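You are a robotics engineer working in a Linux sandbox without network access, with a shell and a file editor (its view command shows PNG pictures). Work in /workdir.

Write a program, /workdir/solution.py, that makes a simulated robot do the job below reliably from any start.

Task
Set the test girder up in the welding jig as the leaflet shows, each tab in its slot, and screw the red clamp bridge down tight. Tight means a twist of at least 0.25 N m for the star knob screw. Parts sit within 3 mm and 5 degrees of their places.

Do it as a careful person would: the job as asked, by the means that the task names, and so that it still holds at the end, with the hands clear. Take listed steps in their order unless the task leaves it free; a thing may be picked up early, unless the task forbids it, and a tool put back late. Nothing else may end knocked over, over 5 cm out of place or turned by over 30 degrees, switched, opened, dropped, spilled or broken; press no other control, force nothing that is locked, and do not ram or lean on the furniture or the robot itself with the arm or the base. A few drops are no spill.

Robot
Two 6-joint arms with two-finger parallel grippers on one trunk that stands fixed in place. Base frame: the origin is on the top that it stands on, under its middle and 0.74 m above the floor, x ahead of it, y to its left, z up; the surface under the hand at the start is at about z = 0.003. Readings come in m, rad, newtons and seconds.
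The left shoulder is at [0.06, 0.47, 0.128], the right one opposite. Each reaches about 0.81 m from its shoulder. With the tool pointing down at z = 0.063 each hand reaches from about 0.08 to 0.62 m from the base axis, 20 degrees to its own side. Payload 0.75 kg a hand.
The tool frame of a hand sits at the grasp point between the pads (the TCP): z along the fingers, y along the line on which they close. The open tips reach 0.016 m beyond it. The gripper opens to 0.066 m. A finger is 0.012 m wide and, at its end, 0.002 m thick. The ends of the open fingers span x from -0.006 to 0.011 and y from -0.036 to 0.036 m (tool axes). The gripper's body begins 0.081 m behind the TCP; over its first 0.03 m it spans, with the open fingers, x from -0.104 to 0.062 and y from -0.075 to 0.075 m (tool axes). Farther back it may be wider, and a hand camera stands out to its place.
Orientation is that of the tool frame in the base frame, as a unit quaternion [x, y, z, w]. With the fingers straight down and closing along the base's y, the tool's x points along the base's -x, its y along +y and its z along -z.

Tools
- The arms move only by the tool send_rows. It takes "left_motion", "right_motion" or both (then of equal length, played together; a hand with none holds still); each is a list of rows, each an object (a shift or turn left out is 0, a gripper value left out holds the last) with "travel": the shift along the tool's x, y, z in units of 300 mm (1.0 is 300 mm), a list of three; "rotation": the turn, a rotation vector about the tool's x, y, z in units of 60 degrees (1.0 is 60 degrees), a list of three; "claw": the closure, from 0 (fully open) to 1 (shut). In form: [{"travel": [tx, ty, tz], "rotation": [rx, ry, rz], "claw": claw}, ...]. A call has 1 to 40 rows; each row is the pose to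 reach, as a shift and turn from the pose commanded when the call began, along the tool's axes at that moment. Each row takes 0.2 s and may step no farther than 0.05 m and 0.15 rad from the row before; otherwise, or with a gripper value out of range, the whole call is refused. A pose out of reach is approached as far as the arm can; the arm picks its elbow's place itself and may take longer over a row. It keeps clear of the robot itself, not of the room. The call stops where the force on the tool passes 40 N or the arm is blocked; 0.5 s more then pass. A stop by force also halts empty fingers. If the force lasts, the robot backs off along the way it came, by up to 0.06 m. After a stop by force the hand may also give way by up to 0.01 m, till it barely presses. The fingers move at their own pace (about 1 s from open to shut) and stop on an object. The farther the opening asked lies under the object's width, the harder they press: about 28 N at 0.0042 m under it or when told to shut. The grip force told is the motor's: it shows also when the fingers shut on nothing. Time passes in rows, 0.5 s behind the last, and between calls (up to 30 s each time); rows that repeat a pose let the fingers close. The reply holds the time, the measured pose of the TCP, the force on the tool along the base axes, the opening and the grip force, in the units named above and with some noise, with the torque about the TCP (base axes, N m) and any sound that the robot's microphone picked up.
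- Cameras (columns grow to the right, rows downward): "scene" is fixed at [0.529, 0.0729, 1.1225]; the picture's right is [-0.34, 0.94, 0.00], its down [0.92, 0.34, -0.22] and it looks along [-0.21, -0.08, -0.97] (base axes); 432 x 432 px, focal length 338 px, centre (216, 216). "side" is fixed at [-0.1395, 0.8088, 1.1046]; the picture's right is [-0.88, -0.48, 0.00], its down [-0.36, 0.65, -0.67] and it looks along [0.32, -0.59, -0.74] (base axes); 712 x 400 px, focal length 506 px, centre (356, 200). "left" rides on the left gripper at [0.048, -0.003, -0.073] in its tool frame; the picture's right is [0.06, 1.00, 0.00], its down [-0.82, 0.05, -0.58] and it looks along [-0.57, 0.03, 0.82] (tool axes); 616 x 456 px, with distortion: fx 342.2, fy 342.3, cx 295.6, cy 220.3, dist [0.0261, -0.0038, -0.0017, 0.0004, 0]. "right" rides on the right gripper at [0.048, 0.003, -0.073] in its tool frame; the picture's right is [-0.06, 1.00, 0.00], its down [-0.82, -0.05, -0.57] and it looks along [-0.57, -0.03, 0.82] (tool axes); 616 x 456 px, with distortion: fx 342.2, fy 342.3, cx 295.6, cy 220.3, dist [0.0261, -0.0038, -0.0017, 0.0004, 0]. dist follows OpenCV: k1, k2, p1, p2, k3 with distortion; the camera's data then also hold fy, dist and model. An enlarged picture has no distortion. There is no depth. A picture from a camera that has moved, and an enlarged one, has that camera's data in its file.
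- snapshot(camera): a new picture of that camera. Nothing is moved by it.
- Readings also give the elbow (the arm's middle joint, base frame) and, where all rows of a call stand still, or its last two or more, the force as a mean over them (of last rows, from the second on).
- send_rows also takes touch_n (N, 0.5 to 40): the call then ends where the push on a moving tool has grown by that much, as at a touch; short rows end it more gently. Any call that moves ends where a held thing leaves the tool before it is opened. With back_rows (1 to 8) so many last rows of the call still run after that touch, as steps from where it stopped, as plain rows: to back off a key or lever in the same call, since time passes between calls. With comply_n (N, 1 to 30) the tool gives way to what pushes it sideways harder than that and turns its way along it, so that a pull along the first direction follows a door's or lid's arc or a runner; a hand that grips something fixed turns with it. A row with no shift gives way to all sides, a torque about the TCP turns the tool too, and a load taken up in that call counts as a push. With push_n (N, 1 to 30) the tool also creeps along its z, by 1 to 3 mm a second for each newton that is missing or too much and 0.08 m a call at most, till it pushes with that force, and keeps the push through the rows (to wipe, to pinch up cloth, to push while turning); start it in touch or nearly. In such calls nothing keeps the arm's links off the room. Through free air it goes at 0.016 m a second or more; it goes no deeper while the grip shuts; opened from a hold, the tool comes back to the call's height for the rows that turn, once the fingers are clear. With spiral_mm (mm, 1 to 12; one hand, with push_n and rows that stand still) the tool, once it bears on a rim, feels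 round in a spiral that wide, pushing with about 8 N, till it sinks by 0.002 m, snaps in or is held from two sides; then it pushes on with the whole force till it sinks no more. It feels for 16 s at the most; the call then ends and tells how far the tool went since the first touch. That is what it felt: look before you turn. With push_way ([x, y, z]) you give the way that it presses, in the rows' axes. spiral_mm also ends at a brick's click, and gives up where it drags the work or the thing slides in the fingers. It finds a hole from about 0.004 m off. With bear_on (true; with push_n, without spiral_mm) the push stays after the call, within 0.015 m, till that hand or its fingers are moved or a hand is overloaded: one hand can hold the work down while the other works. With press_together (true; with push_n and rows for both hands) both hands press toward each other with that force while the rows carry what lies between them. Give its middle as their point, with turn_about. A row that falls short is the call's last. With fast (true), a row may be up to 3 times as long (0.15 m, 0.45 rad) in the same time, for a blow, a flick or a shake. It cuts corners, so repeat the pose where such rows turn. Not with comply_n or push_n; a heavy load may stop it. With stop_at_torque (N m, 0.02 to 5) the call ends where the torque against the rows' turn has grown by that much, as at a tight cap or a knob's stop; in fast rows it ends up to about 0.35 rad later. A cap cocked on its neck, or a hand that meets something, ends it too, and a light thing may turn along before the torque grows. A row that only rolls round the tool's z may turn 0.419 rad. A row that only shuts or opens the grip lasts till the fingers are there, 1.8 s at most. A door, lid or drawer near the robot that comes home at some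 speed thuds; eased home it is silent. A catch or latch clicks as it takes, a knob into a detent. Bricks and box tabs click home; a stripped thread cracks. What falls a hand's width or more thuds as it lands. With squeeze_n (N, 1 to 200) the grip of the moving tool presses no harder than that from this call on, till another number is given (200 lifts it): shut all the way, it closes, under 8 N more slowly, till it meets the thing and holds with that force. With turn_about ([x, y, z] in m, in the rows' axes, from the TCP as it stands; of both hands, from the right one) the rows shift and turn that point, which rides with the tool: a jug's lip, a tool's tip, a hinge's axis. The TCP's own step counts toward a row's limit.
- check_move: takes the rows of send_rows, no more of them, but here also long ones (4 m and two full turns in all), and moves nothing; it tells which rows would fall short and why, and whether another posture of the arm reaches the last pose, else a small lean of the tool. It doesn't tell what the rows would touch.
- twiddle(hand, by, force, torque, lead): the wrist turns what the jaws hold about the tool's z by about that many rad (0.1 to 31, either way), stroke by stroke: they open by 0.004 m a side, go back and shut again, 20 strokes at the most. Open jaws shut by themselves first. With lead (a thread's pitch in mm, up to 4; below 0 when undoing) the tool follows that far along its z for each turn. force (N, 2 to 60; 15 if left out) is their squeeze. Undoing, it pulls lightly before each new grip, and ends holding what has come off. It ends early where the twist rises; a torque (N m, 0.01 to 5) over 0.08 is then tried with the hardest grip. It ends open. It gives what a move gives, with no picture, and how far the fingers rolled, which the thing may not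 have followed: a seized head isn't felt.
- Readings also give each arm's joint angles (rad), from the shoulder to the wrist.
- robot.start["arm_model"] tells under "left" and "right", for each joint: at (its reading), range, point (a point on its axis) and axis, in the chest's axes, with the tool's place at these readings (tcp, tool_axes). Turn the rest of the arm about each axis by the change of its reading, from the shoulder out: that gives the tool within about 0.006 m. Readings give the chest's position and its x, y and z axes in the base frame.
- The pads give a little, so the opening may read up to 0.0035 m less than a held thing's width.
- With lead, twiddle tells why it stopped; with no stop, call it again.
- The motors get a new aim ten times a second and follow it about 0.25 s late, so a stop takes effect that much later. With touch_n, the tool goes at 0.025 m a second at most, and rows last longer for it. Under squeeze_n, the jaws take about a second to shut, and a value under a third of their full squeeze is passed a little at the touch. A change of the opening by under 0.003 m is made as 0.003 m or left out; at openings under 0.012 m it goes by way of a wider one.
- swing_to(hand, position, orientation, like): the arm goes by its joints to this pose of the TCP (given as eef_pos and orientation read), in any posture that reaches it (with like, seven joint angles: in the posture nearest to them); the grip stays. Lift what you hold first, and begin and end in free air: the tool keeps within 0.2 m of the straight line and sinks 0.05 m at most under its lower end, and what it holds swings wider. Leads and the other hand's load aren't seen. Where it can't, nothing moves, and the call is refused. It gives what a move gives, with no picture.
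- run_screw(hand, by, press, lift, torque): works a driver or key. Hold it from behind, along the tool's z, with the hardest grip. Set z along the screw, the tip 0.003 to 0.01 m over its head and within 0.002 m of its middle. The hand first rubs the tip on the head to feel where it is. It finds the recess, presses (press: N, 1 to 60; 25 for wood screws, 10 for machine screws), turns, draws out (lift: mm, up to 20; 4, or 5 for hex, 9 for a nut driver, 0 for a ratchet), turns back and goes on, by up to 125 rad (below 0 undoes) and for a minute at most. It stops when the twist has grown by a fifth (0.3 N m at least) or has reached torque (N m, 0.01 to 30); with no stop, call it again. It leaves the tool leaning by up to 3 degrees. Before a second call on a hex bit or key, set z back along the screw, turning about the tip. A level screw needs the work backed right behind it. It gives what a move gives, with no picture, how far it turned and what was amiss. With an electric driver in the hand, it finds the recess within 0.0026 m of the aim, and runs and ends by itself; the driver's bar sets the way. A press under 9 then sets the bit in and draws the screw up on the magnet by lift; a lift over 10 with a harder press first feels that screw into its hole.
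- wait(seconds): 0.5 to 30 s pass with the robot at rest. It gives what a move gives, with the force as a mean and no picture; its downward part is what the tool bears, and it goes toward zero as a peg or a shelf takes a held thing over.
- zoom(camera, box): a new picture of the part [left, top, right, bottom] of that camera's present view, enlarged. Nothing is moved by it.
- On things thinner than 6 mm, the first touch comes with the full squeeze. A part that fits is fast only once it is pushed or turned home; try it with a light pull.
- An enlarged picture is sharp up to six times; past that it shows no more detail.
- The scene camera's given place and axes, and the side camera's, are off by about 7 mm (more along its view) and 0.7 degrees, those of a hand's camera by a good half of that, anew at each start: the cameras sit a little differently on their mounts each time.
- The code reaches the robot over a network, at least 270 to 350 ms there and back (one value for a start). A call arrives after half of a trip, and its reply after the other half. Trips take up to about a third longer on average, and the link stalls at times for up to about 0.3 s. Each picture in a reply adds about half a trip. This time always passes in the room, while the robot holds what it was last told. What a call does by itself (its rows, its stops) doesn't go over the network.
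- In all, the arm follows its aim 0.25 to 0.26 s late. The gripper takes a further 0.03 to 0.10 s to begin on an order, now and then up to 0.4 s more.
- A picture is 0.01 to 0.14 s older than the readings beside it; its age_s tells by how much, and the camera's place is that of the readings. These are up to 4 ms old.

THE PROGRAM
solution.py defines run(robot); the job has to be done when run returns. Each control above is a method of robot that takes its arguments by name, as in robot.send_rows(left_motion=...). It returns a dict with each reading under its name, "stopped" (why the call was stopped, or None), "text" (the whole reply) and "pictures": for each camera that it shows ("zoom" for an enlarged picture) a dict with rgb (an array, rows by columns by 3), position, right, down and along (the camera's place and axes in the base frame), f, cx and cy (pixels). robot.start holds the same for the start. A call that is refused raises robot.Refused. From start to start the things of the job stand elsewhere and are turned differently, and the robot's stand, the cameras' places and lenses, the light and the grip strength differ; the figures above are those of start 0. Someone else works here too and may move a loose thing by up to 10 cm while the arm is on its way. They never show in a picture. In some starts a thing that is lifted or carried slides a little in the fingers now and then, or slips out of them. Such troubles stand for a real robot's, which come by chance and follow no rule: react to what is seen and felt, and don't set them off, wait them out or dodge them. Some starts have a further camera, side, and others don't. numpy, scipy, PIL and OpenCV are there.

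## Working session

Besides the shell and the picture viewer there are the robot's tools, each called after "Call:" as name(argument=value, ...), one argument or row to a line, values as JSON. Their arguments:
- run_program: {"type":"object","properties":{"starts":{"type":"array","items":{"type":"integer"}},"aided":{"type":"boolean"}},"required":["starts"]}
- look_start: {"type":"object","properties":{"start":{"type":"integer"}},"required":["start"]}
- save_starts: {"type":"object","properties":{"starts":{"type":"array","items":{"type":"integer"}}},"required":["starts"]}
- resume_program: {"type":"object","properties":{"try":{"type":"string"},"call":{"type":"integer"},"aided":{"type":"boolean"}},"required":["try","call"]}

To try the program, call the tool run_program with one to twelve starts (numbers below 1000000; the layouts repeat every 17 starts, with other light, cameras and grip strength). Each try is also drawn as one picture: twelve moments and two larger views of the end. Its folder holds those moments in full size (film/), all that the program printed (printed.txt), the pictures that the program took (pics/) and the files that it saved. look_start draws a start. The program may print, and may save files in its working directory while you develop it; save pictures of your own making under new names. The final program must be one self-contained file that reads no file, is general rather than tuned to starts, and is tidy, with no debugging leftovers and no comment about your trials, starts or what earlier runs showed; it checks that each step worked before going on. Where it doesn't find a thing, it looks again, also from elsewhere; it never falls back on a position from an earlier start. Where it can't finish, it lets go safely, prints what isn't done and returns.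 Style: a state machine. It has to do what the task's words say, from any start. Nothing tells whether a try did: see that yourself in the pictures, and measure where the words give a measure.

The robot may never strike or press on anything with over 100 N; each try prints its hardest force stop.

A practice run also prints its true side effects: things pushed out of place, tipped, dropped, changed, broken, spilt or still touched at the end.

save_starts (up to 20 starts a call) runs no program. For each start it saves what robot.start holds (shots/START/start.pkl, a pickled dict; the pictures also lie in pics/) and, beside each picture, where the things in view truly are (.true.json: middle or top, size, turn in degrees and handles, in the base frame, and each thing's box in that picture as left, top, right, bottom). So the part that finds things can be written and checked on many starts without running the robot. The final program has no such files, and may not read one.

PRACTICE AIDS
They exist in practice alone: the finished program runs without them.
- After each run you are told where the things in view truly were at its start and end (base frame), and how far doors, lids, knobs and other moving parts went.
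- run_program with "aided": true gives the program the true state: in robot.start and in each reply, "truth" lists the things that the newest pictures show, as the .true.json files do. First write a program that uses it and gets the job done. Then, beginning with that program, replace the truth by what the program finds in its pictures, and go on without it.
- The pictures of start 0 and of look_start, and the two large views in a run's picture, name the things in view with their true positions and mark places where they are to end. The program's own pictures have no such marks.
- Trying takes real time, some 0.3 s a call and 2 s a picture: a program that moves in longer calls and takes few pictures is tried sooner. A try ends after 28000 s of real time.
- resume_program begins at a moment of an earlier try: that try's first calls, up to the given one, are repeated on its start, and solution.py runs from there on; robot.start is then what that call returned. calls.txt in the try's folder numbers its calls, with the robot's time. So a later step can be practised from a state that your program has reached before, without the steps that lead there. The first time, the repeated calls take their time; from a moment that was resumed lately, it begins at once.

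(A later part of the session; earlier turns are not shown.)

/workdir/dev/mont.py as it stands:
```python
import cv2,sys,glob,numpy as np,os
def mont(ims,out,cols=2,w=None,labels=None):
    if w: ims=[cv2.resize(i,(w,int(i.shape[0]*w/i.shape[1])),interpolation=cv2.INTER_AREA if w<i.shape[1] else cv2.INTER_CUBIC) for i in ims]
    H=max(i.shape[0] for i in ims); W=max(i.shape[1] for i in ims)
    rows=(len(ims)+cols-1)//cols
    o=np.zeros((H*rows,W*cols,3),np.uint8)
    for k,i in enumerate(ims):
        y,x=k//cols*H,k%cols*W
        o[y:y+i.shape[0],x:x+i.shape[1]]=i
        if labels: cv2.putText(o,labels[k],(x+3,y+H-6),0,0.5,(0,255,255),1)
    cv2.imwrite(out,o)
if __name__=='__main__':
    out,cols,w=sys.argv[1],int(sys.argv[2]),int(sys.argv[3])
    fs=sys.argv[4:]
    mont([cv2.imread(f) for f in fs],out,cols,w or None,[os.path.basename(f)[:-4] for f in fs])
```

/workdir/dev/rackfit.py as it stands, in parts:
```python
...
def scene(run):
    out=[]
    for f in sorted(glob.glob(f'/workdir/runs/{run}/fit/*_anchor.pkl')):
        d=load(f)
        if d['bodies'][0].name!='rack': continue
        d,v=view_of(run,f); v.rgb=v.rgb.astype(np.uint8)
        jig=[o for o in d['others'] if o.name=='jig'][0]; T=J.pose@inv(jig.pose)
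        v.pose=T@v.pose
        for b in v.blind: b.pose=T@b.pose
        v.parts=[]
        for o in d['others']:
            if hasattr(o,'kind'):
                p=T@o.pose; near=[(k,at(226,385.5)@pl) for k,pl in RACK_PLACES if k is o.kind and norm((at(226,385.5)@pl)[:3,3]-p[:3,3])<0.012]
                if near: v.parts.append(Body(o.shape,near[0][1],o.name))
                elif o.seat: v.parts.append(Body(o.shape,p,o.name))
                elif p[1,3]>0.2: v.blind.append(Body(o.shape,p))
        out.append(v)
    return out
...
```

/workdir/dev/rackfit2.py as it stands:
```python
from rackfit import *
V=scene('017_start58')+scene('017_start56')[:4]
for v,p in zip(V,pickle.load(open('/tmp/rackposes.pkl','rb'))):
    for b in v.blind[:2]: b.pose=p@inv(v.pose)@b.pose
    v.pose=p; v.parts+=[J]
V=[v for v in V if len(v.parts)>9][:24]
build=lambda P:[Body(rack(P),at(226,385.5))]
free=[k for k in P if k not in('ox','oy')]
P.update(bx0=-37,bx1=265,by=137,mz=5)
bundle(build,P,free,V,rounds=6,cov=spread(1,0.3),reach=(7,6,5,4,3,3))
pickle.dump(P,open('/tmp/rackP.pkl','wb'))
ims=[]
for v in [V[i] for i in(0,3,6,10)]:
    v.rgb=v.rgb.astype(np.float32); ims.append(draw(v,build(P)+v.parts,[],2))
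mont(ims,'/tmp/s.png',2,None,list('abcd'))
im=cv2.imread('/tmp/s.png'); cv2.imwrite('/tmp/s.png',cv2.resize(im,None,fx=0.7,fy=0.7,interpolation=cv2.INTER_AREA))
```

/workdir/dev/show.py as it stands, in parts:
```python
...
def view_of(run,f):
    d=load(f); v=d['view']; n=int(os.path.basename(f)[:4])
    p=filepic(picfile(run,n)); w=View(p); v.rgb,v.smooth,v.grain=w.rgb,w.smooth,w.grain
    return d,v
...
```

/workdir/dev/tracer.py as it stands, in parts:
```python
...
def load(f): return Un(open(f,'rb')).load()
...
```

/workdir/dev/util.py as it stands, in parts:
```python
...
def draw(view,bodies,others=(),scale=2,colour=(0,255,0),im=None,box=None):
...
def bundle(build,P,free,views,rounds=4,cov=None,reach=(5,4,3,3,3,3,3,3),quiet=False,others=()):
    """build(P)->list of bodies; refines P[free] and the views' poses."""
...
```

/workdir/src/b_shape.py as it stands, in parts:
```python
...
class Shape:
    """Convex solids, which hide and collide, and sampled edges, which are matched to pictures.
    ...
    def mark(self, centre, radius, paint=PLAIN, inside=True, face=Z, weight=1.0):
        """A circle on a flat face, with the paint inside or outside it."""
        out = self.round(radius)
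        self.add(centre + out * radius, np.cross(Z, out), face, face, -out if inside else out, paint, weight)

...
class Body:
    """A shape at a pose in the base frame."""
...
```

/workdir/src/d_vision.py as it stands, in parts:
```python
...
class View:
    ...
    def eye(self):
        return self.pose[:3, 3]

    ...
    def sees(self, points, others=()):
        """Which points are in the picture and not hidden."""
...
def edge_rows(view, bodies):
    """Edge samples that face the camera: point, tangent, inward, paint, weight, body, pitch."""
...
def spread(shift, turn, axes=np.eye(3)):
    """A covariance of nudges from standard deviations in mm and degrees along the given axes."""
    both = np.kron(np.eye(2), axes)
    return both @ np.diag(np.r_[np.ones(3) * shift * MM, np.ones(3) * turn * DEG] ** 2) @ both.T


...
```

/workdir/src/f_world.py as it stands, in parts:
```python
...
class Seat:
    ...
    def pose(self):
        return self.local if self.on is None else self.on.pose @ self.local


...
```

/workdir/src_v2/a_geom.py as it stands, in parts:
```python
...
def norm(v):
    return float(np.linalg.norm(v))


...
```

View /tmp/s.png

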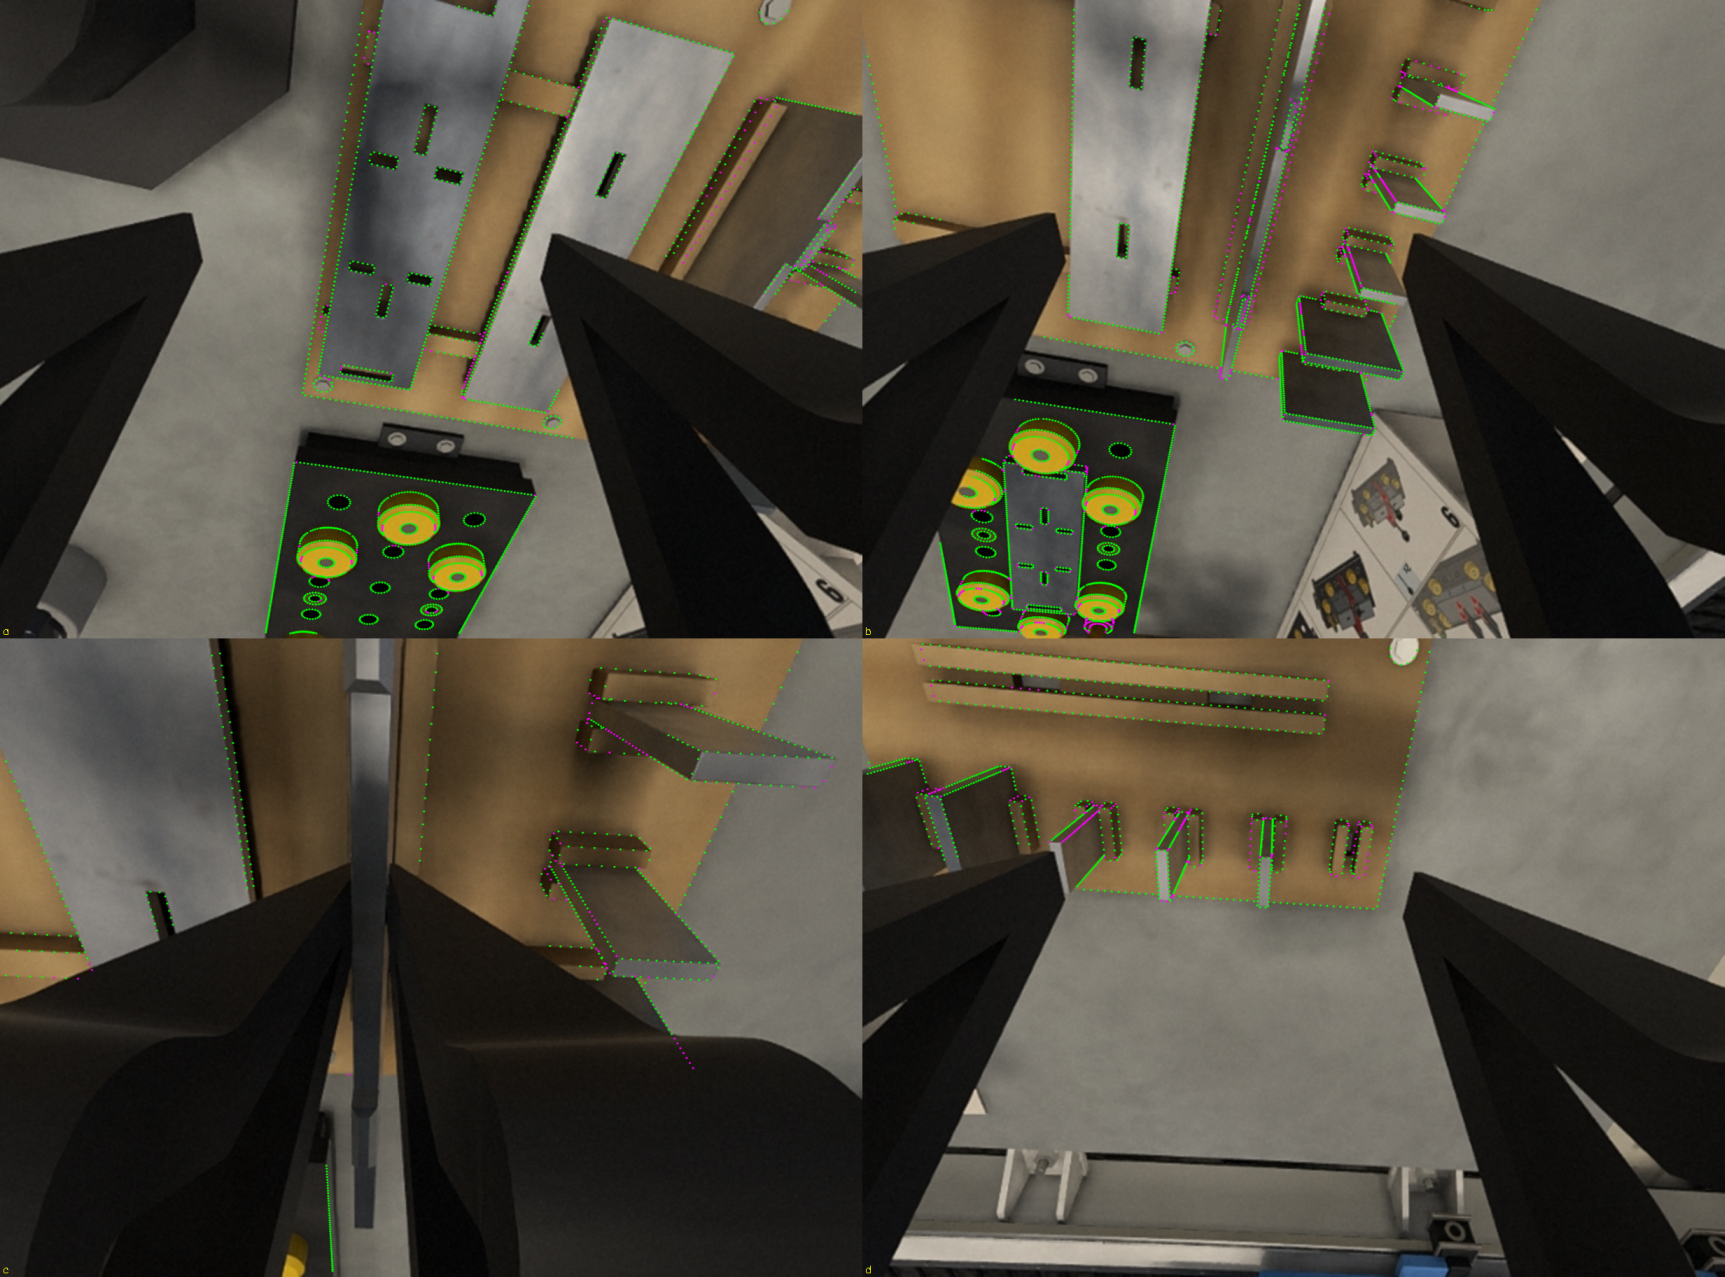

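```bash
cd /workdir/dev; sed -i 's/P.update(bx0=-37,bx1=265,by=137,mz=5)/P.update(pickle.load(open("\/tmp\/rackP.pkl","rb"))); P.update(wh=22,wt=11,wl=90)/; s/^pickle.dump.*//' rackfit2.py; python rackfit2.py | head -1; cat ../runs/017_*/log.txt | grep "anchor .* block" | awk '{print $6,$7,$8,$9}' | head -40 | tr '\n' ';'
cat > blockfit.py <<'E'
from show import *
from util import bundle
P=dict(x0=-185.5,x1=-37.8,x2=32,y0=-186.7,y1=36.7,h1=26,h2=46,hx0=-151.7,hx1=-76.7,hr=8.3,sr=5.2,mx=-113.7,my0=24.7,my1=-174.6,mz=26.5,mr=6.3,ox=452.,oy=-199.,hy=0.,sy=-75.)
def block(P):
    g=type('g',(),P); s=Shape(WOOD,4)
    s.box((g.x0,g.x1),(g.y0,g.y1),(0,g.h1)); s.box((g.x1,g.x2),(g.y0,g.y1),(0,g.h2))
    for x in(g.hx0,g.hx1):
        for y in(0,-75,-150): s.mark((x,y+g.hy,g.h1),g.hr,weight=2)
    for y in(0,-75): s.mark((0,y+g.sy,g.h2),g.sr,weight=2)
    for y in(g.my0,g.my1): s.mark((g.mx,y,g.mz),g.mr,WOOD,False)
    s.planes=np.vstack(s.solids); s.samples=np.vstack(s.samples); s.starts=np.cumsum([0]+[len(x) for x in s.solids[:-1]]); s.hull=np.vstack(s.corners)
    s.middle=(s.hull.min(0)+s.hull.max(0))/2; s.half=np.ptp(s.hull,axis=0)/2; s.radius=np.linalg.norm(s.hull-s.middle,axis=1).max()
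    return s
J=Body(JIG,at(278,50,30)); V=[]
for run in('017_start58','017_start53'):
  for f in sorted(glob.glob(f'/workdir/runs/{run}/fit/*_anchor.pkl')):
    d=load(f); v=d['view']
    if v.eye[2]>0.6: continue
    allb=d['bodies']+d['others']; jig=[o for o in allb if o.name=='jig'][0]; T=J.pose@inv(jig.pose); v.pose=T@v.pose
    for b in v.blind: b.pose=T@b.pose
    B=Body(BLOCK,at(452,-199))
    a,b=[v.sees(edge_rows(v,[x])[:,:3]).mean() for x in(B,J)]
    if a>0.45 and b>0.3:
        _,w=view_of(run,f); w.pose,w.blind=v.pose,v.blind+[Body(o.shape,T@o.pose) for o in allb if hasattr(o,'kind') and not o.seat]; w.rgb=w.rgb.astype(np.uint8)
        w.parts=[J]+[Body(o.shape,T@o.pose) for o in allb if getattr(o,'seat',None)]; V.append(w)
print(len(V)); V=V[::max(1,len(V)//22)]
build=lambda P:[Body(block(P),at(452,-199))]
bundle(build,P,[k for k in P if k not in('ox','oy')],V,rounds=6,cov=spread(1,0.3),reach=(6,5,4,4,3,3))
ims=[]
for v in V[::len(V)//4][:4]:
    v.rgb=v.rgb.astype(np.float32); ims.append(draw(v,build(P)+v.parts,[],2))
mont(ims,'/tmp/s.png',2,None,list('abcd'))
im=cv2.imread('/tmp/s.png'); cv2.imwrite('/tmp/s.png',cv2.resize(im,None,fx=0.6,fy=0.6,interpolation=cv2.INTER_AREA))
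E
python blockfit.py
```

```text
bx0=-36.11(0.05) bx1=263.72(0.03) by=135.11(0.03) bt=10.12(0.04) sx0=-32.35(0.16) sx1=121.48(0.09) sy0=64.29(0.06) sy1=75.85(0.07) wg=3.68(0.02) wt=10.72(0.02) wl=89.76(0.07) wh=22.15(0.09) hx0=211.90(0.03) hx1=239.67(0.04) hg=3.25(0.02) ht=9.02(0.02) hh=21.95(0.04) mx0=-24.09(0.21) mx1=133.63(0.06) my=123.16(0.07) mr=6.03(0.03) mz=11.03(0.12)
OK s0.73 a239 st3.3;OK s0.80 a164 st2.6;OK s0.69 a135 st2.3;OK s0.69 a103 st0.8;OK s0.72 a103 st2.5;OK s0.83 a76 st2.6;OK s0.84 a36 st0.4;OK s0.63 a132 st2.0;OK s0.72 a73 st1.1;OK s0.73 a61 st0.7;FAIL s0.00 a0 st0.0;FAIL s0.00 a0 st0.0;FAIL s0.00 a0 st0.0;FAIL s0.00 a0 st0.0;OK s0.72 a202 st3.2;OK s0.81 a90 st1.9;OK s0.89 a46 st1.0;OK s0.78 a28 st0.6;OK s0.76 a240 st2.1;OK s0.75 a239 st2.8;OK s0.68 a104 st0.6;OK s0.70 a27 st0.4;FAIL s0.00 a0 st0.0;FAIL s0.94 a11 st0.3;FAIL s0.00 a0 st0.0;FAIL s0.00 a0 st0.0;FAIL s0.00 a0 st0.0;OK s0.69 a70 st1.8;OK s0.69 a239 st0.8;OK s0.68 a58 st0.9;OK s0.64 a197 st0.4;OK s0.68 a59 st0.3;OK s0.65 a201 st0.3;OK s0.66 a48 st0.6;OK s0.61 a150 st0.4;OK s0.62 a77 st2.0;OK s0.70 a244 st0.5;OK s0.73 a127 st1.2;OK s0.74 a75 st0.6;OK s0.76 a77 st0.4;40
x0=-185.96(0.04) x1=-37.98(0.05) x2=31.88(0.06) y0=-187.24(0.13) y1=36.12(0.04) h1=25.90(0.02) h2=45.84(0.03) hx0=-151.97(0.05) hx1=-77.02(0.05) hr=7.99(0.02) sr=4.80(0.07) mx=-114.00(0.08) my0=24.20(0.18) my1=-174.75(0.25) mz=26.29(0.08) mr=6.56(0.07) hy=-0.22(0.08) sy=-76.02(0.15)
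support [0.86 0.82 0.87 0.87 0.88 0.79 0.8  0.8  0.8  0.8  0.77 0.77 0.77 0.74 0.73 0.64 0.62 0.78 0.84 0.79 0.77 0.78 0.77 0.77 0.77 0.71 0.7  0.7  0.71 0.71 0.69 0.86 0.89
 0.88 0.72 0.89 0.88 0.84 0.8  0.77]
```

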